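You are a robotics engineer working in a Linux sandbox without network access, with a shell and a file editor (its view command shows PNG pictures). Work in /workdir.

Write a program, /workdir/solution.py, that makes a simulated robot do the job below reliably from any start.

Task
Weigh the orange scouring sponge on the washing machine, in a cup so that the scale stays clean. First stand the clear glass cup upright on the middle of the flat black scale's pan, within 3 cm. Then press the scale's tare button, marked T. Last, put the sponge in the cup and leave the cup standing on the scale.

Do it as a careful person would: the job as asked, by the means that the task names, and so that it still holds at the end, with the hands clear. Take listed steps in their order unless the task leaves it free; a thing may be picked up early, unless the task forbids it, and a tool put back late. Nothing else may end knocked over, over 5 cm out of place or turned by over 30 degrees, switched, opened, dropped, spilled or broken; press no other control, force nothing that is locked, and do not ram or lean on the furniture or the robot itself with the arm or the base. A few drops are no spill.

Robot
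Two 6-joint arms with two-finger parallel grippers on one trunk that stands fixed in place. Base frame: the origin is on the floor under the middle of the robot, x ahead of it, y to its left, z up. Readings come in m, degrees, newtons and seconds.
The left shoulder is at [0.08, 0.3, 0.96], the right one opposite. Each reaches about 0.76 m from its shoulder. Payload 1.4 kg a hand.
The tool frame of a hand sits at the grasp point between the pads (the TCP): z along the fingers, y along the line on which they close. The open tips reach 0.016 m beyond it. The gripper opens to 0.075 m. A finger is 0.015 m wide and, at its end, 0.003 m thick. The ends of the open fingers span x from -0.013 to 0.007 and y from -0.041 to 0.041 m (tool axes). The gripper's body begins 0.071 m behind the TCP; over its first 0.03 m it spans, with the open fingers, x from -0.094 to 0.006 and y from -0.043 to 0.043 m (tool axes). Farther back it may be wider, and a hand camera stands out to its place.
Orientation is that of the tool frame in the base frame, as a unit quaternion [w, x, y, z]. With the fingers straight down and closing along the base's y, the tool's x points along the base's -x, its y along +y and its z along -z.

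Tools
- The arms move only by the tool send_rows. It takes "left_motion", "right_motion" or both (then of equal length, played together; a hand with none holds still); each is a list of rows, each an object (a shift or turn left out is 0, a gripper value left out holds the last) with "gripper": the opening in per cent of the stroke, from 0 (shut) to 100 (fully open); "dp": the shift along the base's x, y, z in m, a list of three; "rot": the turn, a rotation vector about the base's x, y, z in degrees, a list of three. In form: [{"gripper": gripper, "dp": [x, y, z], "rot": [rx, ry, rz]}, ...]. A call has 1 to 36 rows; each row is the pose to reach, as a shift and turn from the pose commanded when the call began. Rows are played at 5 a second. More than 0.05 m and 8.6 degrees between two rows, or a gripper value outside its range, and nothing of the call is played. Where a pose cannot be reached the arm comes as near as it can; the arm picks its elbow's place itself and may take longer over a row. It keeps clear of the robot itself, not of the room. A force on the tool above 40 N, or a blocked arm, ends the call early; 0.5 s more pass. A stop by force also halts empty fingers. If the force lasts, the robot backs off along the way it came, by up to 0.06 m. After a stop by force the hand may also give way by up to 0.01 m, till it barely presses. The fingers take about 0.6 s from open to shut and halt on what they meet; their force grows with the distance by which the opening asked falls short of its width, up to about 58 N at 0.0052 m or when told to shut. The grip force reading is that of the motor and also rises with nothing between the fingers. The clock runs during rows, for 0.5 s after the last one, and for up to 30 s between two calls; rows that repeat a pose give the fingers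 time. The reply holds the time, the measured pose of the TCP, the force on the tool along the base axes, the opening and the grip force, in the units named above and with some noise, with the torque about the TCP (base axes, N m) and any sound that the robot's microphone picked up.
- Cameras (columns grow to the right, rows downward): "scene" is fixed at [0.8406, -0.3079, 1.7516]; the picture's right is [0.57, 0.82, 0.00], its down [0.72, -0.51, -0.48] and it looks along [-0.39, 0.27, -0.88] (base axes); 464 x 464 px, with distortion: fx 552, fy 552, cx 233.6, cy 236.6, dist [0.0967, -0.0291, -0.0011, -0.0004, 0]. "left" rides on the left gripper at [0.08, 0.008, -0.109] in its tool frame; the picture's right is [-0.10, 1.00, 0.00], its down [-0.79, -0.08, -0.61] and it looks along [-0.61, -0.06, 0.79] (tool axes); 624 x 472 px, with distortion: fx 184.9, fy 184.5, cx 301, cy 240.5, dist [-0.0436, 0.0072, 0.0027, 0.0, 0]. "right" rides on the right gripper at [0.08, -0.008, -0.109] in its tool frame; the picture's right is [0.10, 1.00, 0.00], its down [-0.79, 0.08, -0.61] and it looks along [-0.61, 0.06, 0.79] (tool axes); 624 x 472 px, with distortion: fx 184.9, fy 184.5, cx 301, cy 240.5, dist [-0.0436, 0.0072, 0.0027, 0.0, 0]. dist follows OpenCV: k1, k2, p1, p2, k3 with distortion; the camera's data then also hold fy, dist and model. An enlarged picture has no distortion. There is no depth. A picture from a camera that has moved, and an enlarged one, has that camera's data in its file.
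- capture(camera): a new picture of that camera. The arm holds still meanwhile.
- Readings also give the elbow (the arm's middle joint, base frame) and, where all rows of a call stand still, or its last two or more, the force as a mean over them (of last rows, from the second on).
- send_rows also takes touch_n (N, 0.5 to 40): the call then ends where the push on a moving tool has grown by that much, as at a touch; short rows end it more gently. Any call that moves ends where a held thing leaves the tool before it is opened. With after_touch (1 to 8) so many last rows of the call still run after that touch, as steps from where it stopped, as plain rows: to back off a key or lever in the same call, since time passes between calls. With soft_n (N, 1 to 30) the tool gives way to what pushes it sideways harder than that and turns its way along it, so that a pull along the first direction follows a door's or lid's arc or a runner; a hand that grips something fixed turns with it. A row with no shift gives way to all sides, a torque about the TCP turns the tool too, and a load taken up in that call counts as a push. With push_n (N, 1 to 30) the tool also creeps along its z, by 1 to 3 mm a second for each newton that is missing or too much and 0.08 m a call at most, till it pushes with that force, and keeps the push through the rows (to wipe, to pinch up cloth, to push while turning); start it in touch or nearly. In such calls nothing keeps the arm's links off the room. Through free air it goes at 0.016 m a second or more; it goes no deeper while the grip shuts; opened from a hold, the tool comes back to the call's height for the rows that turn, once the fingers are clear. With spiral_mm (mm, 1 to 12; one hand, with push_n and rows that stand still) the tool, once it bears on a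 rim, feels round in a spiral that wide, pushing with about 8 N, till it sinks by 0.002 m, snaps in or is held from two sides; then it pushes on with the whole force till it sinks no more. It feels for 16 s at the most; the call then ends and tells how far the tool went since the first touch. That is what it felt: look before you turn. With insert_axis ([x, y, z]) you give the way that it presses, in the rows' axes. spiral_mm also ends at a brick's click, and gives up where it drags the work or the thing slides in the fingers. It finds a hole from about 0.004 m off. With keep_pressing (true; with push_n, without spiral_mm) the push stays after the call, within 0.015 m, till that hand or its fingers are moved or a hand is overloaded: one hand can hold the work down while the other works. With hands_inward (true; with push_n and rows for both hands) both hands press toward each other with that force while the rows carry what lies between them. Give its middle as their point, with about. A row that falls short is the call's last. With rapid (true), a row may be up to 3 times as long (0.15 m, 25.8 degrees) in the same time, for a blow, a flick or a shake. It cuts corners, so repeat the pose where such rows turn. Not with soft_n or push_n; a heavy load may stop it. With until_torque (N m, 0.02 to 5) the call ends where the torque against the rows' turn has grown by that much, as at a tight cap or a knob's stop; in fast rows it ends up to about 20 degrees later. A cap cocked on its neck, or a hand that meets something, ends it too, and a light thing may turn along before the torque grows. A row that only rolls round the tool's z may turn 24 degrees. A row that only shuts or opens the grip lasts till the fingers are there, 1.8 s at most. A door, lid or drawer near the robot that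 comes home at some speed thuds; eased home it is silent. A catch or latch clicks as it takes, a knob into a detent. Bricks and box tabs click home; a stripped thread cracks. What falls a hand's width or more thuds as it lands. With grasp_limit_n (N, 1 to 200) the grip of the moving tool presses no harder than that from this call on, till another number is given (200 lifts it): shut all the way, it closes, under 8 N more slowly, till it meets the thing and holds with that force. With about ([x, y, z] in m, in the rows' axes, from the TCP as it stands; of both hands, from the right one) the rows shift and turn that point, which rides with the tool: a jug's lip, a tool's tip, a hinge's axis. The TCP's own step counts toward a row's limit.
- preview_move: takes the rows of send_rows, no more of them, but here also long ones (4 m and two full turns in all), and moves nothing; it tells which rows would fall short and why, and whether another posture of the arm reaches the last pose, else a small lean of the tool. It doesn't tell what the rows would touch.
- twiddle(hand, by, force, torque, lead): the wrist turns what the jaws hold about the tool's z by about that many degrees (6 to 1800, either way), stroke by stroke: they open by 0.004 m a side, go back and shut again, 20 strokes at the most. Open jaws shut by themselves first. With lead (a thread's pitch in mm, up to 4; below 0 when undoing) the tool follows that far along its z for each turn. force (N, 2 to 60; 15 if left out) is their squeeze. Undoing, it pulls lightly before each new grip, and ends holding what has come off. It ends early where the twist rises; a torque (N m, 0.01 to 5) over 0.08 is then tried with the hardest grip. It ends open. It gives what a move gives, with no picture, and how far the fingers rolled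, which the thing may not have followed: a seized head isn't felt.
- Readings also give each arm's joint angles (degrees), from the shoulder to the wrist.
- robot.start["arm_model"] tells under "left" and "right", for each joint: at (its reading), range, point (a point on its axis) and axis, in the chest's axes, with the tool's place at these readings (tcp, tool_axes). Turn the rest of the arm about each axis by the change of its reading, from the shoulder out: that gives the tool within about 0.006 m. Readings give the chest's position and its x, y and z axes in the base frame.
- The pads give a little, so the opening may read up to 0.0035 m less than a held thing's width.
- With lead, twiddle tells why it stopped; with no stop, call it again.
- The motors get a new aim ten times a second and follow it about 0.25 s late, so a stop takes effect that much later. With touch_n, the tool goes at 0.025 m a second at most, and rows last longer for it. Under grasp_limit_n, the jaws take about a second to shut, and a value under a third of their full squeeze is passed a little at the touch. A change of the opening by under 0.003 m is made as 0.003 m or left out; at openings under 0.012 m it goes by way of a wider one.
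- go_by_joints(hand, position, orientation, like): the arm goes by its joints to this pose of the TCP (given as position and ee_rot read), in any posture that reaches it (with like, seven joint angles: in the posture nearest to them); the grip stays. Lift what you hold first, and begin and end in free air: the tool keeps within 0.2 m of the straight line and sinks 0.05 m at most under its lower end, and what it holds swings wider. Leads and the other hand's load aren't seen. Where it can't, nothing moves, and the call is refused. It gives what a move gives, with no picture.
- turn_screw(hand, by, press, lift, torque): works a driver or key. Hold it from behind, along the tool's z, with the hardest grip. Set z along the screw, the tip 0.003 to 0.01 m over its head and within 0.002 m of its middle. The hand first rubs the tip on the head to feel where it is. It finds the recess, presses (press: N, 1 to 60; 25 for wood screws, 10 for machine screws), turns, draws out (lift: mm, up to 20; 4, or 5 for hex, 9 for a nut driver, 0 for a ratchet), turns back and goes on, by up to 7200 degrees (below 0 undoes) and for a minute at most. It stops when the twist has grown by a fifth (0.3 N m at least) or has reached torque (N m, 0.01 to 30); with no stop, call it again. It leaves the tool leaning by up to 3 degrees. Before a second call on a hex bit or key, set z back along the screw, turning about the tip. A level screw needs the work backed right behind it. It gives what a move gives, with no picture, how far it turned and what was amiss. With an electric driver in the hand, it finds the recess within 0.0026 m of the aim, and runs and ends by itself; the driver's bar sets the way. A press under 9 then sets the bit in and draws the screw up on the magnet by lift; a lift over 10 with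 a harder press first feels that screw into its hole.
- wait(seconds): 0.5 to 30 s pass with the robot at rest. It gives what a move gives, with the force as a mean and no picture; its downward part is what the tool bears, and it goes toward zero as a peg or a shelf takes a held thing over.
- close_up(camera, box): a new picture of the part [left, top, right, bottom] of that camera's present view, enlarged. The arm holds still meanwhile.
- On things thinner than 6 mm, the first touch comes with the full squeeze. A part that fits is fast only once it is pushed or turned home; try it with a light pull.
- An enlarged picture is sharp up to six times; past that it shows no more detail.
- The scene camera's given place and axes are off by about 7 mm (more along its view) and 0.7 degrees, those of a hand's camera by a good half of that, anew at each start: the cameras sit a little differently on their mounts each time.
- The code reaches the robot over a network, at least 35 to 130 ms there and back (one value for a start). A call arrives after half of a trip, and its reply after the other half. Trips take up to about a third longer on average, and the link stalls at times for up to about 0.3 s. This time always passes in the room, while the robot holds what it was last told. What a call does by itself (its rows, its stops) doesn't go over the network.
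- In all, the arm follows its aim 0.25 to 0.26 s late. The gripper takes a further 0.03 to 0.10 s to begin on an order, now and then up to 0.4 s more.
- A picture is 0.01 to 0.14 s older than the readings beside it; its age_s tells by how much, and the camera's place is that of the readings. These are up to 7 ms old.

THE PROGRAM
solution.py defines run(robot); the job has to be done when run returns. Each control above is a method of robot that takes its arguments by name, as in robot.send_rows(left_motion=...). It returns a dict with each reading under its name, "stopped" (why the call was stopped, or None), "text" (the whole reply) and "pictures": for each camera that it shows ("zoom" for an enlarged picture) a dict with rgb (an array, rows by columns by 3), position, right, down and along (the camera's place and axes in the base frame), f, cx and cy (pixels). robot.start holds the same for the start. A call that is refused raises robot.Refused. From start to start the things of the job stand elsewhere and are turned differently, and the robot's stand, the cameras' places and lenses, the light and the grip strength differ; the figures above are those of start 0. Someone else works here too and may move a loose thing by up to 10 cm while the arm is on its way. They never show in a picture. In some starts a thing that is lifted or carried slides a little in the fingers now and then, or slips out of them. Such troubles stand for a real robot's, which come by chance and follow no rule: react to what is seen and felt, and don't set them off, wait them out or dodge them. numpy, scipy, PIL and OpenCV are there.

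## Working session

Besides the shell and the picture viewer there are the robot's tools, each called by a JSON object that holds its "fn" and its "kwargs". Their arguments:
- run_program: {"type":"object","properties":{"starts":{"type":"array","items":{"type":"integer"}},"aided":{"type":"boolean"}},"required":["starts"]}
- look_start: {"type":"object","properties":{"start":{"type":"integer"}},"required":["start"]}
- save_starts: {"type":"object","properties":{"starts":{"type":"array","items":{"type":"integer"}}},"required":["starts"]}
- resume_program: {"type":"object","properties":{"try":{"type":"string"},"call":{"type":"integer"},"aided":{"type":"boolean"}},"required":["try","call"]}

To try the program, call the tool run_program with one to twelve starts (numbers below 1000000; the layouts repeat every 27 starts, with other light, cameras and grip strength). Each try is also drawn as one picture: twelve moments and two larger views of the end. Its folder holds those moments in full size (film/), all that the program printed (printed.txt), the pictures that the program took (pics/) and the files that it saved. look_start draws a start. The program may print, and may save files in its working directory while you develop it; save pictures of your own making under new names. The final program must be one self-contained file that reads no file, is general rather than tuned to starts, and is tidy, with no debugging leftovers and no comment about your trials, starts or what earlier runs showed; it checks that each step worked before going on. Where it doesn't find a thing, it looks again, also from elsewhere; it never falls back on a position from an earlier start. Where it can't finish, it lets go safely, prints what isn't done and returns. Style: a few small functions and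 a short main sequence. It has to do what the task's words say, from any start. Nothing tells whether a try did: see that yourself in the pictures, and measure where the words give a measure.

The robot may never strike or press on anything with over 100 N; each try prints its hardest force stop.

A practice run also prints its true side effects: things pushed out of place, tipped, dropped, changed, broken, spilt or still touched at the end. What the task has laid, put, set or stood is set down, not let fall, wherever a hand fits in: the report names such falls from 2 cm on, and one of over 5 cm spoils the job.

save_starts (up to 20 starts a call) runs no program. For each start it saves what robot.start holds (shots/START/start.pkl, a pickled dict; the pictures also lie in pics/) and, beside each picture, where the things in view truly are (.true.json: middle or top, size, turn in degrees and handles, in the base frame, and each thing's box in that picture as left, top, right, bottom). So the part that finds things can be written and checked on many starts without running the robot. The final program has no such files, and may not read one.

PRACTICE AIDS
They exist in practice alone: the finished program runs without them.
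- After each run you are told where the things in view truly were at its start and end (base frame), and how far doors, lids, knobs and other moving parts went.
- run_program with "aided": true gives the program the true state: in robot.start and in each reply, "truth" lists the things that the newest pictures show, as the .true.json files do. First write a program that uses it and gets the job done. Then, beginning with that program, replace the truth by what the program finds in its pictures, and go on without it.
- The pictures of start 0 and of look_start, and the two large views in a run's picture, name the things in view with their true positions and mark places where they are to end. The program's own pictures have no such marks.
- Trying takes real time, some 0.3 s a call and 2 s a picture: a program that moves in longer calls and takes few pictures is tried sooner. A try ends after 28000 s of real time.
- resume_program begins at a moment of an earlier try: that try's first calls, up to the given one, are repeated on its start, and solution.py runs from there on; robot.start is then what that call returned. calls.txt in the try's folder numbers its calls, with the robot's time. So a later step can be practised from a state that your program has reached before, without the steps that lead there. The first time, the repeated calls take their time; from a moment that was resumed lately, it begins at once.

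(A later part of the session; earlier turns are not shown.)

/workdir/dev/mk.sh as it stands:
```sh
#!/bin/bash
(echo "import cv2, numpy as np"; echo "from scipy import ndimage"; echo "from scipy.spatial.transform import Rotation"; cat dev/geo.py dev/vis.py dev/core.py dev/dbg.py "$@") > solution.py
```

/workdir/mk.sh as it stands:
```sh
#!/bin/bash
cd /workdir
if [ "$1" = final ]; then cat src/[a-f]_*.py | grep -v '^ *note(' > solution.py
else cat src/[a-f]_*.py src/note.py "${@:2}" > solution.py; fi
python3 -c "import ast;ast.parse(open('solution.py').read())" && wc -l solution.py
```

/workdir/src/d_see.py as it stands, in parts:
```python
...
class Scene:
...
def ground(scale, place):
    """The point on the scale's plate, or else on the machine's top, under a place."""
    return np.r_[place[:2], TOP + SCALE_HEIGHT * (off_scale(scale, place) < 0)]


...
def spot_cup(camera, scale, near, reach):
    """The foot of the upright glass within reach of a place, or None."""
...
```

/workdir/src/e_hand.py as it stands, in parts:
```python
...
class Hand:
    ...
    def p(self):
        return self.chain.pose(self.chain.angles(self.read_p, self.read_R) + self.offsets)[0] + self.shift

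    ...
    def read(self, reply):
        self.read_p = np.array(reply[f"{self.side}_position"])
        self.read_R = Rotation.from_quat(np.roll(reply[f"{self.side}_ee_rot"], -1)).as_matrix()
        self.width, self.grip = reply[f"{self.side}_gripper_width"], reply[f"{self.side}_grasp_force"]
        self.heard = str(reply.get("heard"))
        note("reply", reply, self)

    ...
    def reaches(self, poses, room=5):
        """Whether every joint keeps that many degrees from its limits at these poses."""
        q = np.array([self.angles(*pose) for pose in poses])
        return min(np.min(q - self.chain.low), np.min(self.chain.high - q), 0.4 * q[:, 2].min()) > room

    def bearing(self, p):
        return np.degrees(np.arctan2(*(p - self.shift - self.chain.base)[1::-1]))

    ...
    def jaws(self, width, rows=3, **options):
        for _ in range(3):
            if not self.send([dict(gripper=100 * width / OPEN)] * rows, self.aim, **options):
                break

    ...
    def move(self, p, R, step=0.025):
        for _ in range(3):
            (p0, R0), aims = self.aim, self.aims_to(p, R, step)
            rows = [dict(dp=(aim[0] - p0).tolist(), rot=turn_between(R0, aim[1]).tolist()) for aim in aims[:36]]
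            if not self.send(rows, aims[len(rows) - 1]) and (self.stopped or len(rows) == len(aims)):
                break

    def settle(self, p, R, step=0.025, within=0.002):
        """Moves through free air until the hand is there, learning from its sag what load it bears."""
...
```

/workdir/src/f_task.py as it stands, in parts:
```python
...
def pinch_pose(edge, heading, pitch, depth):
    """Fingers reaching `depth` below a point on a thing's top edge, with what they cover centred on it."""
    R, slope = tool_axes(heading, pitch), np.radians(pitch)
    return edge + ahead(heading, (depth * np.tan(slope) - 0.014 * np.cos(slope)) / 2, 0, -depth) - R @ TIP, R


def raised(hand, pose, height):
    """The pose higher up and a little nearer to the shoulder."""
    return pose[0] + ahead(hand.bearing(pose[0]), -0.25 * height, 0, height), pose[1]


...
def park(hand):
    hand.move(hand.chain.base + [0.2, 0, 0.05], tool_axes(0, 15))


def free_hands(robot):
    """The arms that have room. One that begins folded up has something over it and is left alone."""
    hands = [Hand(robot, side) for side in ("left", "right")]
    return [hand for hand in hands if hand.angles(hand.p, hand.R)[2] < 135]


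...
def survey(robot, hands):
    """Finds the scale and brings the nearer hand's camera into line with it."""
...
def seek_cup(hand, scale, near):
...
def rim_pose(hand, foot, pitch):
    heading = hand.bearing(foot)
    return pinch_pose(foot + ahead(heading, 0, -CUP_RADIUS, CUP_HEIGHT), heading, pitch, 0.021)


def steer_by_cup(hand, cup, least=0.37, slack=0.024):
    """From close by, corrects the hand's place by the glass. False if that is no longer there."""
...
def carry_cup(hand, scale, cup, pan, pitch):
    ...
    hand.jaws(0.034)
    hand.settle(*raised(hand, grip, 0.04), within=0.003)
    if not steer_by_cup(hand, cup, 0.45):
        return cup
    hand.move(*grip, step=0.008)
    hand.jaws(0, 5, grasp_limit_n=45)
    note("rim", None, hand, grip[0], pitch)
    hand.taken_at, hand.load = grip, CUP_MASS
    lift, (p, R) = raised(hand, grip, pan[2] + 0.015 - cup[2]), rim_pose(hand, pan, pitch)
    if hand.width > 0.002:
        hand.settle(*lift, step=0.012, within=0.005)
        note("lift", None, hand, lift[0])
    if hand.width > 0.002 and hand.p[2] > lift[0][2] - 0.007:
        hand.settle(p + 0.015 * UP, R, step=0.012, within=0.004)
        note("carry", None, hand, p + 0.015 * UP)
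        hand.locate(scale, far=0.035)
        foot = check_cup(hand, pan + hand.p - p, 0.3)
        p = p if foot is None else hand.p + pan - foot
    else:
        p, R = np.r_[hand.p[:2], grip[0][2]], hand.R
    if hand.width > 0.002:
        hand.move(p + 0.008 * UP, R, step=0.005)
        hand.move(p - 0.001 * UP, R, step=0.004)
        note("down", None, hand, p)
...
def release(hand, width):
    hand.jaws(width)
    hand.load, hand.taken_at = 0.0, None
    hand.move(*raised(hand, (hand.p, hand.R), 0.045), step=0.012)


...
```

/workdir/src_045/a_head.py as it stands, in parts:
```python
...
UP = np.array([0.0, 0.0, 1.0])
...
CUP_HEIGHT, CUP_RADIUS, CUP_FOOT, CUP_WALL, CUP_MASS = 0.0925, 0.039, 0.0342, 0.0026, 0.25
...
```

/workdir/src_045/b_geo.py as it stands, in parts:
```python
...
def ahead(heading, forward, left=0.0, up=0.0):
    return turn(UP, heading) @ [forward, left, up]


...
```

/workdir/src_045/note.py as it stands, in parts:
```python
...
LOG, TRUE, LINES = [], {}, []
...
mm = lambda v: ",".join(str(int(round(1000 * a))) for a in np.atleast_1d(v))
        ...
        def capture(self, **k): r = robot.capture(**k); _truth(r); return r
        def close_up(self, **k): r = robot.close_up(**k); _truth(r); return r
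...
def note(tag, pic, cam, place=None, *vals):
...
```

View /workdir/dev/m.png

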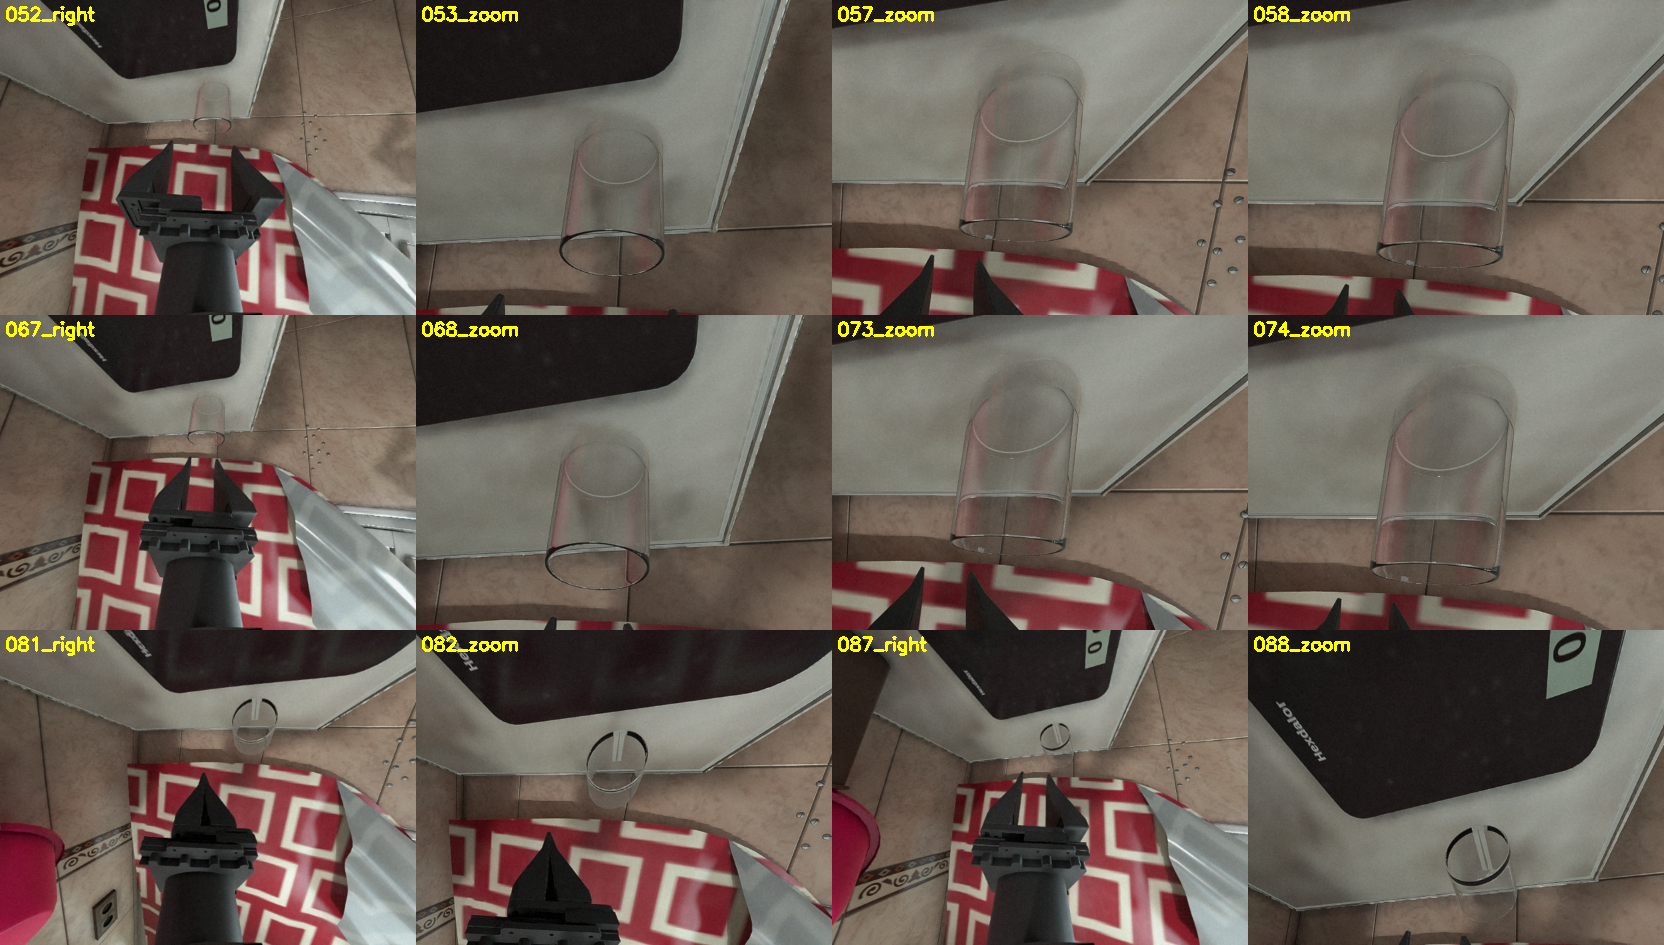

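```bash
cd /workdir && cat > solution.py <<'E'
import numpy as np
def show(tag, r):
    print(tag, r.get('clock'), r.get('stopped'), r.get('heard'), r.get('right_position'), r.get('right_ee_rot'), r.get('right_gripper_width'), r.get('right_grasp_force'), r.get('right_wrist_force'))
    for t in r.get('truth') or []:
        if t['name']=='tumbler' and 'centre' in t: print('   ', t['centre'], t.get('tilt'), t.get('yaw'))
def run(robot):
    show('start', robot.start)
    print(robot.start['text'][:300])
    show('cap', robot.capture(camera='right'))
    robot.close_up(camera='right', box=[200,100,460,300])
    for i in range(3):
        show('wait', robot.wait(seconds=1.5))
        show('cap', robot.capture(camera='right'))
E
```

```text
(no output)
```

{"fn": "resume_program", "kwargs": {"try": "045_start211", "call": 65, "aided": true}}

```text
start 211: the program ran to its end; ended at 98 s after 8 calls; force stops 0; side effects: tumbler is still touched; picture: runs/047_start211/film.png
truly, at the start (base frame, m): tumbler middle [0.692, 0.019, 0.896], turned 143.0 degrees; kitchen scale pan top [0.6, -0.147, 0.868], turned -135.0 degrees; kitchen scale tare button middle [0.487, -0.112, 0.869], slid to -0.0 (shut 0.0, open 0.002); scouring sponge middle [0.5, -0.255, 0.884]; tumbler top [0.692, 0.019, 0.862], turned 143.0 degrees; washing machine start button middle [0.288, -0.211, 0.776], slid to -0.0 (shut 0.0, open 0.004); hand soap bottle middle [0.461, -0.359, 0.922], turned -135.0 degrees; soap basket middle [0.5, -0.257, 0.88], turned -123.0 degrees; hand soap pump middle [0.448, -0.372, 1.025], slid to -0.0 (shut 0.0, open 0.013); washing powder box middle [0.527, -0.416, 0.956], turned -135.0 degrees; kitchen scale middle [0.587, -0.134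, 0.859], turned -135.0 degrees; washing machine programme dial middle [0.463, -0.031, 0.768], turned to 0.0 degrees (shut 0.0, open 300.0); rag box middle [0.693, -0.46, 0.951], turned -135.0 degrees; detergent drawer middle [0.644, 0.068, 0.767], slid to -0.0 (shut 0.0, open 0.13)
truly, at the end (base frame, m): tumbler middle [0.663, -0.001, 0.92], turned 129.0 degrees; kitchen scale pan top [0.6, -0.147, 0.868], turned -135.0 degrees; kitchen scale tare button middle [0.487, -0.112, 0.869], slid to -0.0 (shut 0.0, open 0.002); scouring sponge middle [0.5, -0.255, 0.884]; tumbler top [0.664, -0.003, 0.886], turned 129.0 degrees; kitchen scale middle [0.587, -0.134, 0.859], turned -135.0 degrees; detergent drawer middle [0.644, 0.068, 0.767], slid to -0.0 (shut 0.0, open 0.13); washing machine programme dial middle [0.463, -0.031, 0.768], turned to 0.0 degrees (shut 0.0, open 300.0); soap basket middle [0.5, -0.257, 0.88], turned -123.0 degrees; hand soap bottle middle [0.461, -0.359, 0.922], turned -135.0 degrees; washing powder box middle [0.527, -0.416, 0.956], turned -135.0 degrees; hand soap pump middle [0.448, -0.372, 1.025], slid to -0.0 (shut 0.0, open 0.013); rag box middle [0.693, -0.46, 0.951], turned -135.0 degrees
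truly, parts that move: kitchen scale tare button slides from 0 (shut) to 2 (open) mm: -0 at the start, -0 to -0 on the way, -0 at the end; washing machine start button slides from 0 (shut) to 4 (open) mm: -0 at the start, -0 to -0 on the way, -0 at the end; hand soap pump slides from 0 (shut) to 13 (open) mm: -0 at the start, -0 to -0 on the way, -0 at the end; washing machine programme dial turns from 0 (shut) to 300 (open) degrees: 0 at the start, 0 to 0 on the way, 0 at the end; detergent drawer slides from 0 (shut) to 130 (open) mm: -0 at the start, -0 to -0 on the way, -0 at the end
start 90.9 None None [0.6834, -0.0253, 0.9644] [0.475, -0.24, 0.843, 0.081] 0.0072 41.6 [-5.8, -2.2, -3.5]
    [0.662, 0.0, 0.921] 4 129.0
clock: 90.9
left_position: [0.2589, 0.301, 1.0109]
left_ee_rot: [0.131, 0.001, 0.991, 0.0]
left_wrist_force: [-1.6, 0.9, -0.5]
left_wrist_torque: [0.06, 0.03, -0.03]
left_gripper_width: 0.0751
left_grasp_force: 0.1
left_joint angles: [-0.3, -19.7, 0.0, 113.0, 71.7, 89.9, -0.4]
left_elbow: [-0.0092, 
cap None None None None None None None None
    [0.662, 0.0, 0.921] 4 129.0
wait 93.2 None None [0.6835, -0.0253, 0.9646] [0.475, -0.241, 0.842, 0.082] 0.0072 40.8 [-1.1, -0.6, -2.3]
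    [0.662, 0.0, 0.921] 4 129.0
cap None None None None None None None None
    [0.662, 0.0, 0.921] 4 129.0
wait 95.3 None None [0.6835, -0.0253, 0.9646] [0.475, -0.241, 0.842, 0.082] 0.0072 41.3 [-1.3, -0.3, -2.6]
    [0.662, 0.0, 0.921] 4 129.0
cap None None None None None None None None
    [0.662, 0.0, 0.921] 4 129.0
wait 97.4 None None [0.6834, -0.0251, 0.9651] [0.476, -0.241, 0.842, 0.079] 0.007 51.0 [10.1, 4.7, -1.0]
    [0.663, -0.001, 0.92] 4 129.0
cap None None None None None None None None
    [0.663, -0.001, 0.92] 4 129.0
```

{"fn": "resume_program", "kwargs": {"try": "045_start211", "call": 52, "aided": true}}

```text
start 211: the program ran to its end; ended at 79 s after 8 calls; force stops 0; side effects: none; picture: runs/048_start211/film.png
truly, at the start (base frame, m): tumbler middle [0.692, 0.019, 0.896], turned 143.0 degrees; kitchen scale pan top [0.6, -0.147, 0.868], turned -135.0 degrees; kitchen scale tare button middle [0.487, -0.112, 0.869], slid to -0.0 (shut 0.0, open 0.002); scouring sponge middle [0.5, -0.255, 0.884]; tumbler top [0.692, 0.019, 0.862], turned 143.0 degrees; washing machine start button middle [0.288, -0.211, 0.776], slid to -0.0 (shut 0.0, open 0.004); hand soap bottle middle [0.461, -0.359, 0.922], turned -135.0 degrees; soap basket middle [0.5, -0.257, 0.88], turned -123.0 degrees; hand soap pump middle [0.448, -0.372, 1.025], slid to -0.0 (shut 0.0, open 0.013); washing powder box middle [0.527, -0.416, 0.956], turned -135.0 degrees; kitchen scale middle [0.587, -0.134, 0.859], turned -135.0 degrees; washing machine programme dial middle [0.463, -0.031, 0.768], turned to 0.0 degrees (shut 0.0, open 300.0); rag box middle [0.693, -0.46, 0.951], turned -135.0 degrees; detergent drawer middle [0.644, 0.068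, 0.767], slid to -0.0 (shut 0.0, open 0.13)
truly, at the end (base frame, m): tumbler middle [0.664, 0.008, 0.896], turned 135.0 degrees; kitchen scale pan top [0.6, -0.147, 0.868], turned -135.0 degrees; kitchen scale tare button middle [0.487, -0.112, 0.869], slid to -0.0 (shut 0.0, open 0.002); scouring sponge middle [0.5, -0.255, 0.884]; tumbler top [0.664, 0.008, 0.862], turned 135.0 degrees; kitchen scale middle [0.587, -0.134, 0.859], turned -135.0 degrees; detergent drawer middle [0.644, 0.068, 0.767], slid to -0.0 (shut 0.0, open 0.13); washing machine programme dial middle [0.463, -0.031, 0.768], turned to 0.0 degrees (shut 0.0, open 300.0); soap basket middle [0.5, -0.257, 0.88], turned -123.0 degrees; hand soap bottle middle [0.461, -0.359, 0.922], turned -135.0 degrees; hand soap pump middle [0.448, -0.372, 1.025], slid to -0.0 (shut 0.0, open 0.013); washing powder box middle [0.527, -0.416, 0.956], turned -135.0 degrees
truly, parts that move: kitchen scale tare button slides from 0 (shut) to 2 (open) mm: -0 at the start, -0 to -0 on the way, -0 at the end; washing machine start button slides from 0 (shut) to 4 (open) mm: -0 at the start, -0 to -0 on the way, -0 at the end; hand soap pump slides from 0 (shut) to 13 (open) mm: -0 at the start, -0 to -0 on the way, -0 at the end; washing machine programme dial turns from 0 (shut) to 300 (open) degrees: 0 at the start, 0 to 0 on the way, 0 at the end; detergent drawer slides from 0 (shut) to 130 (open) mm: -0 at the start, -0 to -0 on the way, -0 at the end
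start 71.8 stopped in row 7 (right hand): the held thing left the tool; the commanded pose is now the measured one None [0.6807, -0.0076, 0.9843] [0.496, -0.249, 0.827, 0.092] 0.0 45.0 [0.7, 0.7, 0.8]
    [0.664, 0.008, 0.896] 0 135.0
clock: 71.8
left_position: [0.2588, 0.301, 1.0108]
left_ee_rot: [0.131, 0.001, 0.991, 0.0]
left_wrist_force: [-1.8, 0.9, -0.7]
left_wrist_torque: [0.06, 0.02, -0.03]
left_gripper_width: 0.0751
left_grasp_force: 0.1
left_joint angles: [-0.3, -19.7, 0.0, 113.0, 71.6, 89.9, -0.4]
left_elbow: [-0.0092, 
cap None None None None None None None None
    [0.664, 0.008, 0.896] 0 135.0
wait 74.1 None None [0.6807, -0.0076, 0.9843] [0.496, -0.249, 0.827, 0.092] 0.0 44.3 [1.5, 0.0, 0.7]
    [0.664, 0.008, 0.896] 0 135.0
cap None None None None None None None None
    [0.664, 0.008, 0.896] 0 135.0
wait 76.2 None None [0.6807, -0.0076, 0.9843] [0.496, -0.249, 0.827, 0.092] 0.0 44.5 [1.9, 0.9, 1.3]
    [0.664, 0.008, 0.896] 0 135.0
cap None None None None None None None None
    [0.664, 0.008, 0.896] 0 135.0
wait 78.5 None None [0.6806, -0.0076, 0.9843] [0.496, -0.249, 0.827, 0.092] 0.0 44.3 [0.6, 0.4, 1.0]
    [0.664, 0.008, 0.896] 0 135.0
cap None None None None None None None None
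    [0.664, 0.008, 0.896] 0 135.0
```

```bash
cd /workdir && cat > solution.py <<'E'
def run(robot):
    r = robot.start
    print(r.get('clock'), r.get('stopped'), r.get('heard'), r.get('right_position'), r.get('right_ee_rot'), r.get('right_gripper_width'), r.get('right_grasp_force'), r.get('right_wrist_force'))
    print([l for l in r['text'].splitlines() if not l.startswith(('left_', 'right_', 'chest', 'truth'))][:6])
    for t in r.get('truth') or []:
        if t['name']=='tumbler' and 'centre' in t: print('   ', t['centre'], t.get('tilt'), t.get('yaw'))
E
grep -h 'left the' runs/0[2-4]*/notes.txt | grep -E 'w 0$' | head -20; grep -l 'left the.* w 0$' runs/0[2-4]*/notes.txt; ls -d runs/0[2-4]*/notes.txt | wc -l; sed -n 1,400p runs/046_start211/trace.txt | grep -E '^2[2-9] ' | cut -c1-110
```

```text
   ! 29.9 stopped in row 6 (left hand): the held thing left the tool; the comman None w 0
   ! 185.8 stopped in row 5 (left hand): the held thing left the tool; the comman None w 0
   ! 92.1 stopped in row 4 (right hand): the held thing left the tool; the comma None w 0
   ! 124.1 stopped in row 6 (right hand): the held thing left the tool; the comma None w 0
   ! 146.0 stopped in row 7 (right hand): the held thing left the tool; the comma None w 0
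   ! 83.7 stopped in row 9 (right hand): the held thing left the tool; the comma None w 0
   ! 37.9 stopped in row 8 (left hand): the held thing left the tool; the comman None w 0
   ! 157.4 stopped in row 4 (right hand): the held thing left the tool; the comma None w 0
runs/027_start1/notes.txt
runs/029_start17/notes.txt
runs/034_start26/notes.txt
runs/035_start5/notes.txt
runs/036_start12/notes.txt
runs/037_start37/notes.txt
88
22 t72.5 p 678,8,940 p-aim 13,9,-45 load 32 dq [ 0.2  5.3  0.1 -5.5 -0.   0. ] q [26. 65. 17. 41.  2. -7.] J [
22 t75.0 p 678,10,944 p-aim 2,1,0 load 32 dq [-0.2  0.4 -0.6 -0.3  0.7  0.2] q [26. 66. 16. 42.  2. -7.] J [25
23 t77.0 p 669,2,967 p-aim -8,-7,24 load 250 dq [-0.2 -2.3 -1.5  4.6 -0.1 -0.3] q [26. 63. 15. 47.  1. -7.] J 
24 t81.2 p 621,-165,964 p-aim -58,-174,-31 load 250 dq [-13.5 -32.3  60.4 -23.2   1.   -1.4] q [12. 31. 72. 22
24 t82.6 p 622,-164,966 p-aim -9,-3,-25 load 270 dq [ 0.   1.1  0.8  2.3 -0.3 -0.5] q [12. 31. 72. 22.  2. -8.
27 t84.7 p 613,-159,962 p-aim -18,1,-27 load 270 dq [ 0.7 -0.4  3.6  1.3 -0.6 -0.4] q [13. 29. 75. 21.  2. -8.
27 t86.3 p 617,-158,960 p-aim -8,-2,-29 load 270 dq [ 0.   1.4  1.9  0.4 -0.3 -0.3] q [13. 29. 75. 19.  2. -8.
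28 t87.7 p 617,-157,959 p-aim -7,-2,-21 load 0 dq [-0.   1.7 -1.3  4.4  0.  -0. ] q [13. 30. 74. 21.  2. -8.] 
29 t89.1 p 617,-158,957 p-aim 1,0,-2 load 0 dq [-0.   0.4 -0.5  0.4  0.  -0. ] q [13. 30. 74. 21.  2. -8.] J [
29 t91.0 p 606,-160,1005 p-aim -11,-2,46 load 0 dq [ 0.1 -4.2 -4.4  8.8 -0.1  0.1] q [13. 26. 70. 29.  2. -8.]
29 t93.5 p 575,-128,1030 p-aim -32,32,29 load 0 dq [  5.   18.3 -47.8  49.9  -3.5   2.4] q [18. 44. 22. 79. -1
```

{"fn": "resume_program", "kwargs": {"try": "045_start211", "call": 66, "aided": true}}

```text
start 211: the program ran to its end; ended at 94 s after 0 calls; force stops 0; side effects: none; picture: runs/049_start211/film.png
truly, at the start (base frame, m): tumbler middle [0.692, 0.019, 0.896], turned 143.0 degrees; kitchen scale pan top [0.6, -0.147, 0.868], turned -135.0 degrees; kitchen scale tare button middle [0.487, -0.112, 0.869], slid to -0.0 (shut 0.0, open 0.002); scouring sponge middle [0.5, -0.255, 0.884]; tumbler top [0.692, 0.019, 0.862], turned 143.0 degrees; washing machine start button middle [0.288, -0.211, 0.776], slid to -0.0 (shut 0.0, open 0.004); hand soap bottle middle [0.461, -0.359, 0.922], turned -135.0 degrees; soap basket middle [0.5, -0.257, 0.88], turned -123.0 degrees; hand soap pump middle [0.448, -0.372, 1.025], slid to -0.0 (shut 0.0, open 0.013); washing powder box middle [0.527, -0.416, 0.956], turned -135.0 degrees; kitchen scale middle [0.587, -0.134, 0.859], turned -135.0 degrees; washing machine programme dial middle [0.463, -0.031, 0.768], turned to 0.0 degrees (shut 0.0, open 300.0); rag box middle [0.693, -0.46, 0.951], turned -135.0 degrees; detergent drawer middle [0.644, 0.068, 0.767], slid to -0.0 (shut 0.0, open 0.13)
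truly, at the end (base frame, m): tumbler middle [0.659, -0.046, 0.905], turned 108.0 degrees; kitchen scale pan top [0.599, -0.148, 0.868], turned -135.0 degrees; kitchen scale tare button middle [0.486, -0.114, 0.869], slid to -0.0 (shut 0.0, open 0.002); scouring sponge middle [0.5, -0.255, 0.884]; tumbler top [0.65, -0.056, 0.874], turned 108.0 degrees; kitchen scale middle [0.586, -0.136, 0.859], turned -135.0 degrees; soap basket middle [0.5, -0.257, 0.88], turned -123.0 degrees; detergent drawer middle [0.644, 0.068, 0.767], slid to -0.0 (shut 0.0, open 0.13); washing machine programme dial middle [0.463, -0.031, 0.768], turned to 0.0 degrees (shut 0.0, open 300.0); hand soap bottle middle [0.461, -0.359, 0.922], turned -135.0 degrees; washing powder box middle [0.527, -0.416, 0.956], turned -135.0 degrees; hand soap pump middle [0.448, -0.372, 1.025], slid to -0.0 (shut 0.0, open 0.013); rag box middle [0.693, -0.46, 0.951], turned -135.0 degrees; large basin middle [0.682, -0.451, 1.213], turned -135.0 degrees; washing machine start button middle [0.288, -0.211, 0.776], slid to -0.0 (shut 0.0, open 0.004)
truly, parts that move: kitchen scale tare button slides from 0 (shut) to 2 (open) mm: -0 at the start, -0 to -0 on the way, -0 at the end; washing machine start button slides from 0 (shut) to 4 (open) mm: -0 at the start, -0 to -0 on the way, -0 at the end; hand soap pump slides from 0 (shut) to 13 (open) mm: -0 at the start, -0 to -0 on the way, -0 at the end; washing machine programme dial turns from 0 (shut) to 300 (open) degrees: 0 at the start, 0 to 0 on the way, 0 at the end; detergent drawer slides from 0 (shut) to 130 (open) mm: -0 at the start, -0 to -0 on the way, -0 at the end
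94.0 stopped in row 11 (right hand): the held thing left the tool; the commanded pose is now the measured one None [0.6476, -0.1221, 0.9856] [0.511, -0.186, 0.837, 0.056] 0.0 0.1 [0.1, 0.6, 2.2]
['clock: 94.0', "right joints allow a turn about the tool's z of: [120.0, -110.0]", 'stopped in row 11 (right hand): the held thing left the tool; the commanded pose is now the measured one']
    [0.659, -0.046, 0.905] 23 108.0
```

```bash
cd /workdir && python3 - <<'E'
import glob,re
for f in sorted(glob.glob('runs/03[4-9]*/notes.txt')+glob.glob('runs/04*/notes.txt')):
    L=open(f).read().splitlines()
    for i,l in enumerate(L):
        if l.startswith('carry'):
            rim=[x for x in L[:i] if x.startswith('rim')][-1]; lift=[x for x in L[:i] if x.startswith('lift')][-1]
            j=L.index(rim); cz=[x for x in L[:j] if x.startswith('cup H')][-3].split()
            c=[x for x in L[i:] if x.startswith('cup H')][0].split()
            if len(c)<9: continue
            z=int(c[5].split(',')[2])-int(c[7].split(',')[2])-868
            print(f.split('/')[1],'pitch',rim.split()[2],'rimoff',rim.split()[4],'cupz',cz[5].split(',')[2],'liftoff',lift.split()[3],'carryoff',l.split()[3],'true clearance',z,'tilt',c[-1])
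E
for r in 029_start17 034_start26 035_start5 036_start12 037_start37; do echo $r; grep -B2 -A1 'left the.* w 0$' runs/$r/notes.txt | cut -c1-100; done
```

```text
034_start0 pitch 66.0 rimoff 0,1,2 cupz 854 liftoff -1,-1,4 carryoff 1,-2,-2 true clearance 7 tilt 5
034_start18 pitch 58.0 rimoff -2,1,-4 cupz 854 liftoff -2,-2,-3 carryoff -2,-1,-2 true clearance 15 tilt 6
034_start25 pitch 54.0 rimoff 1,3,-1 cupz 855 liftoff 0,2,1 carryoff 3,-1,2 true clearance 13 tilt 5
035_start2 pitch 25.0 rimoff -1,-1,-4 cupz 852 liftoff 0,-2,2 carryoff -2,-2,-3 true clearance 14 tilt 1
035_start22 pitch 57.0 rimoff -2,0,-5 cupz 855 liftoff 0,-1,3 carryoff -1,-1,0 true clearance 14 tilt 13
035_start24 pitch 59.0 rimoff -1,2,-1 cupz 853 liftoff 0,0,1 carryoff -1,-1,-4 true clearance 11 tilt 4
035_start26 pitch 56.0 rimoff 1,0,-4 cupz 845 liftoff 1,0,1 carryoff -2,-1,-3 true clearance 23 tilt 3
035_start26 pitch 35.0 rimoff 1,0,1 cupz 870 liftoff 1,-1,-1 carryoff 0,-2,-2 true clearance 4 tilt 3
035_start5 pitch 48.0 rimoff -3,1,-4 cupz 854 liftoff 0,-1,1 carryoff 17,69,19 true clearance 0 tilt 0
035_start5 pitch 43.0 rimoff -1,0,-3 cupz 870 liftoff -1,-2,-4 carryoff -1,0,-2 true clearance 13 tilt 1
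035_start9 pitch 58.0 rimoff 1,2,4 cupz 866 liftoff 0,-1,0 carryoff 1,-1,-1 true clearance 2 tilt 4
036_start11 pitch 25.0 rimoff -1,0,-2 cupz 854 liftoff 0,-1,2 carryoff -1,-3,-1 true clearance 11 tilt 0
036_start12 pitch 53.0 rimoff 1,1,1 cupz 844 liftoff 2,0,-1 carryoff 1,-1,-3 true clearance 16 tilt 5
036_start13 pitch 25.0 rimoff -1,0,-4 cupz 852 liftoff -1,-1,-1 carryoff -3,-1,-2 true clearance 14 tilt 2
036_start16 pitch 33.0 rimoff 0,1,-3 cupz 854 liftoff -1,-1,1 carryoff 0,-1,-1 true clearance 14 tilt 3
036_start23 pitch 30.0 rimoff 0,0,1 cupz 849 liftoff 0,-2,-2 carryoff -1,-1,-3 true clearance 11 tilt 1
036_start6 pitch 25.0 rimoff -1,-1,-5 cupz 854 liftoff 2,0,2 carryoff -1,-2,-1 true clearance 14 tilt 0
036_start7 pitch 25.0 rimoff -1,1,-1 cupz 854 liftoff 1,0,-4 carryoff -2,-2,-2 true clearance 9 tilt 2
036_start8 pitch 25.0 rimoff -1,0,-1 cupz 849 liftoff 1,-1,-3 carryoff -1,-1,0 true clearance 17 tilt 1
037_start37 pitch 66.0 rimoff 0,2,4 cupz 851 liftoff 0,0,0 carryoff 1,0,1 true clearance 13 tilt 11
037_start37 pitch 58.0 rimoff 0,2,4 cupz 873 liftoff -2,0,4 carryoff 0,-2,-3 true clearance 3 tilt 4
044_start28 pitch 55.0 rimoff 0,0,-1 cupz 853 liftoff -1,-2,0 carryoff -1,-1,-3 true clearance 11 tilt 5
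044_start41 pitch 45.0 rimoff 0,1,0 cupz 852 liftoff 1,0,2 carryoff -1,-1,-2 true clearance 7 tilt 2
044_start44 pitch 57.0 rimoff 0,0,1 cupz 853 liftoff 0,-2,0 carryoff 1,-1,-1 true clearance 13 tilt 5
044_start45 pitch 65.0 rimoff 1,2,5 cupz 853 liftoff 0,0,0 carryoff 0,1,1 true clearance 15 tilt 8
044_start53 pitch 65.0 rimoff -2,1,9 cupz 859 liftoff -4,-3,-5 carryoff 0,-1,0 true clearance 4 tilt 7
044_start54 pitch 60.0 rimoff -2,2,3 cupz 857 liftoff 1,0,-3 carryoff 1,0,2 true clearance 9 tilt 6
046_start211 pitch 57.0 rimoff 3,2,4 cupz 855 liftoff 0,-3,-1 carryoff 0,-1,-2 true clearance 5 tilt 4
029_start17
rim H 55.0 off 2,0,3 w 6 g 26.7 F [-0.  1. -0.] L 20
lift H off 1,-1,0 w 6 g 26.7 F [ 9.  3. -1.] L 299
   ! 92.1 stopped in row 4 (right hand): the held thing left the tool; the comma None w 0
carry H off 74,113,28 w 0 g 41.5 F [-1. -1. -0.] L 299
034_start26
cup H 0.63 152.0 at 685,-54,854 err -3,11,4 tilt 0
rim H 53.0 off 3,1,11 w 3 g 25.9 F [6. 1. 3.] L 38
   ! 124.1 stopped in row 6 (right hand): the held thing left the tool; the comma None w 0
lift H off 7,5,17 w 0 g 39.8 F [2. 1. 1.] L 250
--
cup H 0.59 152.0 at 692,-59,854 err -3,13,4 tilt 0
rim H 54.0 off 1,-1,-2 w 8 g 39.4 F [6. 2. 1.] L -2
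   ! 146.0 stopped in row 7 (right hand): the held thing left the tool; the comma None w 0
lift H off 7,2,18 w 0 g 25.5 F [1. 0. 1.] L 250
035_start5
rim H 48.0 off -3,1,-4 w 7 g 46.5 F [-0.  0. -0.] L -7
lift H off 0,-1,1 w 7 g 45.2 F [11.  5. -0.] L 250
   ! 83.7 stopped in row 9 (right hand): the held thing left the tool; the comma None w 0
carry H off 17,69,19 w 0 g 44.8 F [-1. -1.  0.] L 250
036_start12
cup H 0.65 152.0 at 687,498,846 err 8,-14,-4 tilt 0
rim H 52.0 off 2,1,3 w 6 g 49.7 F [-0.  0.  0.] L 21
   ! 37.9 stopped in row 8 (left hand): the held thing left the tool; the comman None w 0
lift H off 8,3,22 w 0 g 45.3 F [7. 1. 3.] L 250
037_start37
cup H 0.59 152.0 at 435,273,852 err -9,0,2 tilt 0
rim H 62.0 off -1,1,0 w 12 g 40.0 F [ 0. -0.  0.] L 41
   ! 157.4 stopped in row 4 (right hand): the held thing left the tool; the comma None w 0
lift H off 5,7,27 w 0 g 18.4 F [0. 0. 0.] L 303
```

```bash
cd /workdir
cat > dev/e20.py <<'E'

import itertools, random
def _run(robot):
    hands = free_hands(robot)
    for hand in hands: park(hand)
    hand, scale = survey(robot, hands)
    cup = spot_cup(Scene(robot), scale, scale[0], 0.33)
    home = None
    variants = list(itertools.product((35, 56, 64), (0.015, 0.021, 0.027), (20, 45)))
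    random.Random(int(1e4 * scale[0][0])).shuffle(variants)
    out = open("res.txt", "w")
    for pitch, depth, force in variants:
        cup = seek_cup(hand, scale, cup)
        hand.shift += ground(scale, cup) - cup; cup = ground(scale, cup)
        home = cup if home is None else home
        heading = hand.bearing(cup)
        pose = lambda foot: pinch_pose(foot + ahead(heading, 0, -CUP_RADIUS, CUP_HEIGHT), heading, pitch, depth)
        grip = pose(cup)
        if not hand.reaches([grip, raised(hand, grip, 0.04)]): continue
        hand.jaws(0.034); hand.settle(*raised(hand, grip, 0.045), within=0.003)
        if not steer_by_cup(hand, cup, 0.45): continue
        hand.move(*grip, step=0.008); z0 = hand.p[2]
        hand.jaws(0, 5, grasp_limit_n=force)
        def state():
            t = TRUE["tumbler"]; return np.array(t["centre"]) - hand.p, t["tilt"], hand.width
        s0 = state(); rise = hand.p[2] - z0; off = hand.p[2] - grip[0][2]
        hand.load = CUP_MASS
        hand.settle(*raised(hand, grip, 0.03), step=0.012, within=0.005)
        s1 = state()
        for way in (-0.05, 0.0):
            if hand.width > 0.002: hand.move(pose(home)[0] + ahead(heading, way, 0, 0.03), grip[1], step=0.012)
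        s2 = state()
        print(pitch, mm(depth), force, "rise", mm(rise), "off", mm(off), "w", round(1000*s0[2],1), round(1000*s1[2],1), round(1000*s2[2],1), "tilt", s0[1], s1[1], s2[1], "dz", mm((s1[0]-s0[0])[2]), mm((s2[0]-s0[0])[2]), "SLIP" if hand.width < .002 else "", file=out, flush=True)
        if hand.width > 0.002:
            hand.move(pose(home)[0] + 0.008 * UP, grip[1], step=0.008); hand.move(pose(home)[0] - 0.001 * UP, grip[1], step=0.004)
            hand.load = 0.0; hand.move(hand.p - 0.001 * UP, hand.R)
        release(hand, 0.03)
        cup = ground(scale, hand.p + ahead(heading, 0.01, CUP_RADIUS))
    park(hand)
E
bash mk.sh dbg dev/e20.py
```

```text
1045 solution.py
```

{"fn": "run_program", "kwargs": {"starts": [12,16,19], "aided": true}}

```text
start 12: the program crashed; ended at 178 s after 155 calls; force stops 0; side effects: none; picture: runs/050_start12/film.png
truly, at the start (base frame, m): tumbler middle [0.6, 0.469, 0.896], turned -13.0 degrees; kitchen scale pan top [0.528, 0.32, 0.868], turned -90.0 degrees; kitchen scale tare button middle [0.424, 0.265, 0.869], slid to -0.0 (shut 0.0, open 0.002); scouring sponge middle [0.534, 0.173, 0.884]; tumbler top [0.6, 0.469, 0.862], turned -13.0 degrees; washing machine programme dial middle [0.349, 0.305, 0.768], turned to 0.0 degrees (shut 0.0, open 300.0); kitchen scale middle [0.51, 0.32, 0.859], turned -90.0 degrees; detergent drawer middle [0.407, 0.503, 0.767], slid to -0.0 (shut 0.0, open 0.13); soap basket middle [0.535, 0.172, 0.88], turned -78.0 degrees; washing machine start button middle [0.353, 0.055, 0.776], slid to -0.0 (shut 0.0, open 0.004); hand soap bottle middle [0.58, 0.072, 0.922], turned -90.0 degrees; hand soap pump middle [0.58, 0.054, 1.025], slid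 to -0.0 (shut 0.0, open 0.013); washing powder box middle [0.667, 0.078, 0.956], turned -90.0 degrees; washing machine door middle [0.346, 0.304, 0.455], turned to -0.0 degrees (shut 0.0, open 92.0)
truly, at the end (base frame, m): tumbler middle [0.586, 0.443, 0.904], turned -29.0 degrees; kitchen scale pan top [0.528, 0.32, 0.868], turned -90.0 degrees; kitchen scale tare button middle [0.424, 0.265, 0.869], slid to -0.0 (shut 0.0, open 0.002); scouring sponge middle [0.534, 0.173, 0.884]; tumbler top [0.586, 0.433, 0.872], turned -29.0 degrees; kitchen scale middle [0.51, 0.32, 0.859], turned -90.0 degrees; soap basket middle [0.535, 0.172, 0.88], turned -78.0 degrees; washing machine programme dial middle [0.349, 0.305, 0.768], turned to 0.0 degrees (shut 0.0, open 300.0); hand soap pump middle [0.58, 0.054, 1.025], slid to -0.0 (shut 0.0, open 0.013); hand soap bottle middle [0.58, 0.072, 0.922], turned -90.0 degrees; washing machine start button middle [0.353, 0.055, 0.776], slid to -0.0 (shut 0.0, open 0.004); detergent drawer middle [0.407, 0.503, 0.767], slid to -0.0 (shut 0.0, open 0.13); washing powder box middle [0.667, 0.078, 0.956], turned -90.0 degrees; rag box middle [0.815, 0.165, 0.951], turned -90.0 degrees
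truly, parts that move: kitchen scale tare button slides from 0 (shut) to 2 (open) mm: -0 at the start, -0 to -0 on the way, -0 at the end; washing machine programme dial turns from 0 (shut) to 300 (open) degrees: 0 at the start, 0 to 0 on the way, 0 at the end; detergent drawer slides from 0 (shut) to 130 (open) mm: -0 at the start, -0 to -0 on the way, -0 at the end; washing machine start button slides from 0 (shut) to 4 (open) mm: -0 at the start, -0 to -0 on the way, -0 at the end; hand soap pump slides from 0 (shut) to 13 (open) mm: -0 at the start, -0 to -0 on the way, -0 at the end; washing machine door turns from 0 (shut) to 92 (open) degrees: -0 at the start, -0 to -0 on the way, -0 at the end
Traceback (most recent call last):
  File "solution.py", line 1005, in run
    try: _run(robot)
         ~~~~^^^^^^^
  File "solution.py", line 1019, in _run
    cup = seek_cup(hand, scale, cup)
  File "solution.py", line 623, in seek_cup
    raise Unfinished("the glass is not to be seen standing upright")
<run_path>.Unfinished: the glass is not to be seen standing upright

start 16: the program ran to its end; ended at 420 s after 264 calls; force stops 0; side effects: none; picture: runs/050_start16/film.png
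truly, at the start (base frame, m): tumbler middle [0.591, 0.476, 0.896], turned -40.0 degrees; kitchen scale pan top [0.528, 0.32, 0.868], turned -90.0 degrees; kitchen scale tare button middle [0.424, 0.265, 0.869], slid to -0.0 (shut 0.0, open 0.002); scouring sponge middle [0.534, 0.173, 0.884]; tumbler top [0.591, 0.476, 0.862], turned -40.0 degrees; kitchen scale middle [0.51, 0.32, 0.859], turned -90.0 degrees; washing machine programme dial middle [0.349, 0.305, 0.768], turned to 0.0 degrees (shut 0.0, open 300.0); soap basket middle [0.535, 0.172, 0.88], turned -78.0 degrees; detergent drawer middle [0.407, 0.503, 0.767], slid to -0.0 (shut 0.0, open 0.13); washing machine start button middle [0.353, 0.055, 0.776], slid to -0.0 (shut 0.0, open 0.004); hand soap bottle middle [0.58, 0.072, 0.922], turned -90.0 degrees; hand soap pump middle [0.58, 0.054, 1.025], slid to -0.0 (shut 0.0, open 0.013); washing powder box middle [0.667, 0.078, 0.956], turned -90.0 degrees; washing machine door middle [0.346, 0.304, 0.455], turned to -0.0 degrees (shut 0.0, open 92.0); rag box middle [0.815, 0.165, 0.951], turned -90.0 degrees
truly, at the end (base frame, m): tumbler middle [0.596, 0.467, 0.896], turned -87.0 degrees; kitchen scale pan top [0.528, 0.32, 0.868], turned -90.0 degrees; kitchen scale tare button middle [0.424, 0.265, 0.869], slid to -0.0 (shut 0.0, open 0.002); scouring sponge middle [0.534, 0.173, 0.884]; tumbler top [0.596, 0.467, 0.862], turned -87.0 degrees; washing machine programme dial middle [0.349, 0.305, 0.768], turned to 0.0 degrees (shut 0.0, open 300.0); kitchen scale middle [0.51, 0.32, 0.859], turned -90.0 degrees; soap basket middle [0.535, 0.172, 0.88], turned -78.0 degrees; detergent drawer middle [0.407, 0.503, 0.767], slid to -0.0 (shut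 0.0, open 0.13); washing machine start button middle [0.353, 0.055, 0.776], slid to -0.0 (shut 0.0, open 0.004); hand soap pump middle [0.58, 0.054, 1.025], slid to -0.0 (shut 0.0, open 0.013); hand soap bottle middle [0.58, 0.072, 0.922], turned -90.0 degrees
truly, parts that move: kitchen scale tare button slides from 0 (shut) to 2 (open) mm: -0 at the start, -0 to -0 on the way, -0 at the end; washing machine programme dial turns from 0 (shut) to 300 (open) degrees: 0 at the start, 0 to 0 on the way, 0 at the end; detergent drawer slides from 0 (shut) to 130 (open) mm: -0 at the start, -0 to -0 on the way, -0 at the end; washing machine start button slides from 0 (shut) to 4 (open) mm: -0 at the start, -0 to -0 on the way, -0 at the end; hand soap pump slides from 0 (shut) to 13 (open) mm: -0 at the start, -0 to -0 on the way, -0 at the end; washing machine door turns from 0 (shut) to 92 (open) degrees: -0 at the start, -0 to -0 on the way, -0 at the end

start 19: the program ran to its end; ended at 357 s after 237 calls; force stops 0; side effects: none; picture: runs/050_start19/film.png
truly, at the start (base frame, m): tumbler middle [0.684, 0.404, 0.896], turned -1.0 degrees; kitchen scale pan top [0.628, 0.22, 0.868], turned -90.0 degrees; kitchen scale tare button middle [0.524, 0.165, 0.869], slid to -0.0 (shut 0.0, open 0.002); scouring sponge middle [0.634, 0.073, 0.884]; tumbler top [0.684, 0.404, 0.862], turned -1.0 degrees; washing machine programme dial middle [0.449, 0.205, 0.768], turned to 0.0 degrees (shut 0.0, open 300.0); detergent drawer middle [0.507, 0.403, 0.767], slid to -0.0 (shut 0.0, open 0.13); kitchen scale middle [0.61, 0.22, 0.859], turned -90.0 degrees; washing machine start button middle [0.453, -0.045, 0.776], slid to -0.0 (shut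 0.0, open 0.004); soap basket middle [0.635, 0.072, 0.88], turned -78.0 degrees; hand soap bottle middle [0.68, -0.028, 0.922], turned -90.0 degrees; hand soap pump middle [0.68, -0.046, 1.025], slid to -0.0 (shut 0.0, open 0.013); washing machine door middle [0.446, 0.204, 0.455], turned to -0.0 degrees (shut 0.0, open 92.0)
truly, at the end (base frame, m): tumbler middle [0.694, 0.396, 0.896], turned -82.0 degrees; kitchen scale pan top [0.628, 0.22, 0.868], turned -90.0 degrees; kitchen scale tare button middle [0.524, 0.165, 0.869], slid to -0.0 (shut 0.0, open 0.002); scouring sponge middle [0.634, 0.073, 0.884]; tumbler top [0.694, 0.396, 0.862], turned -82.0 degrees; washing machine programme dial middle [0.449, 0.205, 0.768], turned to 0.0 degrees (shut 0.0, open 300.0); detergent drawer middle [0.507, 0.403, 0.767], slid to -0.0 (shut 0.0, open 0.13); kitchen scale middle [0.61, 0.22, 0.859], turned -90.0 degrees; washing machine start button middle [0.453, -0.045, 0.776], slid to -0.0 (shut 0.0, open 0.004)
truly, parts that move: kitchen scale tare button slides from 0 (shut) to 2 (open) mm: -0 at the start, -0 to -0 on the way, -0 at the end; washing machine programme dial turns from 0 (shut) to 300 (open) degrees: 0 at the start, 0 to 0 on the way, 0 at the end; detergent drawer slides from 0 (shut) to 130 (open) mm: -0 at the start, -0 to -0 on the way, -0 at the end; washing machine start button slides from 0 (shut) to 4 (open) mm: -0 at the start, -0 to -0 on the way, -0 at the end; hand soap pump slides from 0 (shut) to 13 (open) mm: -0 at the start, -0 to -0 on the way, -0 at the end; washing machine door turns from 0 (shut) to 92 (open) degrees: -0 at the start, -0 to -0 on the way, -0 at the end
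```

```bash
cd /workdir && for s in 12 16 19; do echo == $s; cat runs/050_start$s/res.txt; done
```

```text
== 12
56 27 45 rise 3 off -2 w 11.7 9.6 9.6 tilt 2 6 5 dz -2 -2 
56 21 45 rise 0 off -3 w 8.3 8.1 8.1 tilt 0 4 4 dz -2 -3 
56 27 20 rise 2 off -2 w 12.2 10.9 10.9 tilt 1 4 3 dz -2 -2 
56 15 45 rise 0 off -2 w 5.7 5.5 0.0 tilt 0 4 18 dz -3 -49 SLIP
== 16
35 15 20 rise 2 off -4 w 4.9 4.9 4.3 tilt 2 4 4 dz -3 -8 
35 21 45 rise 1 off -1 w 4.6 4.3 4.3 tilt 1 4 4 dz -3 -5 
64 15 45 rise 3 off -2 w 7.7 7.2 7.2 tilt 1 4 4 dz -2 -3 
56 27 45 rise 2 off -2 w 12.3 8.5 8.5 tilt 1 9 8 dz -5 -5 
56 27 20 rise 2 off -2 w 12.0 10.1 10.1 tilt 1 5 5 dz -4 -4 
64 21 45 rise 2 off 1 w 10.7 10.1 0.0 tilt 2 3 0 dz -2 -54 SLIP
64 27 20 rise 1 off 3 w 16.5 6.8 6.8 tilt 1 12 11 dz -6 -7 
56 15 45 rise 4 off -1 w 6.0 5.9 4.9 tilt 1 3 5 dz -2 -4 
64 27 45 rise 5 off 6 w 12.3 12.0 12.0 tilt 5 5 5 dz -2 -3 
64 15 20 rise 1 off -3 w 9.4 8.8 8.7 tilt 0 4 4 dz -3 -3 
56 15 20 rise 0 off -4 w 7.2 6.8 6.8 tilt 1 4 4 dz -3 -3 
64 21 20 rise 2 off -1 w 12.6 6.1 6.1 tilt 0 11 10 dz -6 -6 
56 21 45 rise 5 off 2 w 7.2 6.2 6.2 tilt 1 5 5 dz -3 -3 
56 21 20 rise 1 off -4 w 9.2 8.5 8.5 tilt 0 4 4 dz -3 -3 
== 19
56 15 45 rise 4 off 1 w 5.8 5.4 5.4 tilt 1 3 3 dz -1 -3 
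64 15 45 rise 1 off 0 w 7.5 6.5 6.5 tilt 1 3 2 dz -2 -3 
56 21 45 rise 2 off 0 w 7.7 7.5 7.5 tilt 2 4 3 dz -3 -3 
56 27 20 rise 1 off 2 w 9.4 8.8 8.8 tilt 1 4 4 dz -3 -3 
56 15 20 rise 1 off 1 w 6.0 6.0 6.0 tilt 1 4 4 dz -3 -4 
64 27 20 rise 4 off 4 w 13.6 0.0 0.0 tilt 2 0 0 dz -54 -54 SLIP
64 27 45 rise 7 off 6 w 10.5 10.4 10.4 tilt 8 7 7 dz -2 -3 
64 21 20 rise 0 off 0 w 11.9 7.5 7.5 tilt 0 6 6 dz -5 -5 
56 21 20 rise 3 off 0 w 8.3 7.5 7.5 tilt 0 4 4 dz -4 -3 
56 27 45 rise 1 off 2 w 9.2 8.7 8.3 tilt 1 4 5 dz -3 -3 
64 21 45 rise 2 off 0 w 11.1 10.7 10.5 tilt 1 3 3 dz -3 -3 
64 15 20 rise 2 off -1 w 8.3 7.3 7.1 tilt 0 5 6 dz -5 -5 
```

```bash
cd /workdir && python3 - <<'E'
def rep(p,a,b):
    s=open(p).read(); assert a in s,(p,a); open(p,'w').write(s.replace(a,b))
rep('src/f_task.py','''    lift, (p, R) = raised(hand, grip, pan[2] + 0.015 - cup[2]), rim_pose(hand, pan, pitch)
''','''    lift, (p, R) = raised(hand, grip, pan[2] + 0.021 - ground(scale, cup)[2]), rim_pose(hand, pan, pitch)
''')
rep('src/f_task.py','''        hand.settle(p + 0.015 * UP, R, step=0.012, within=0.004)
        note("carry", None, hand, p + 0.015 * UP)
''','''        hand.settle(np.r_[p[:2], lift[0][2]], R, step=0.012, within=0.004)
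        note("carry", None, hand, np.r_[p[:2], lift[0][2]])
''')
E
bash mk.sh dbg
```

```text
1006 solution.py
```

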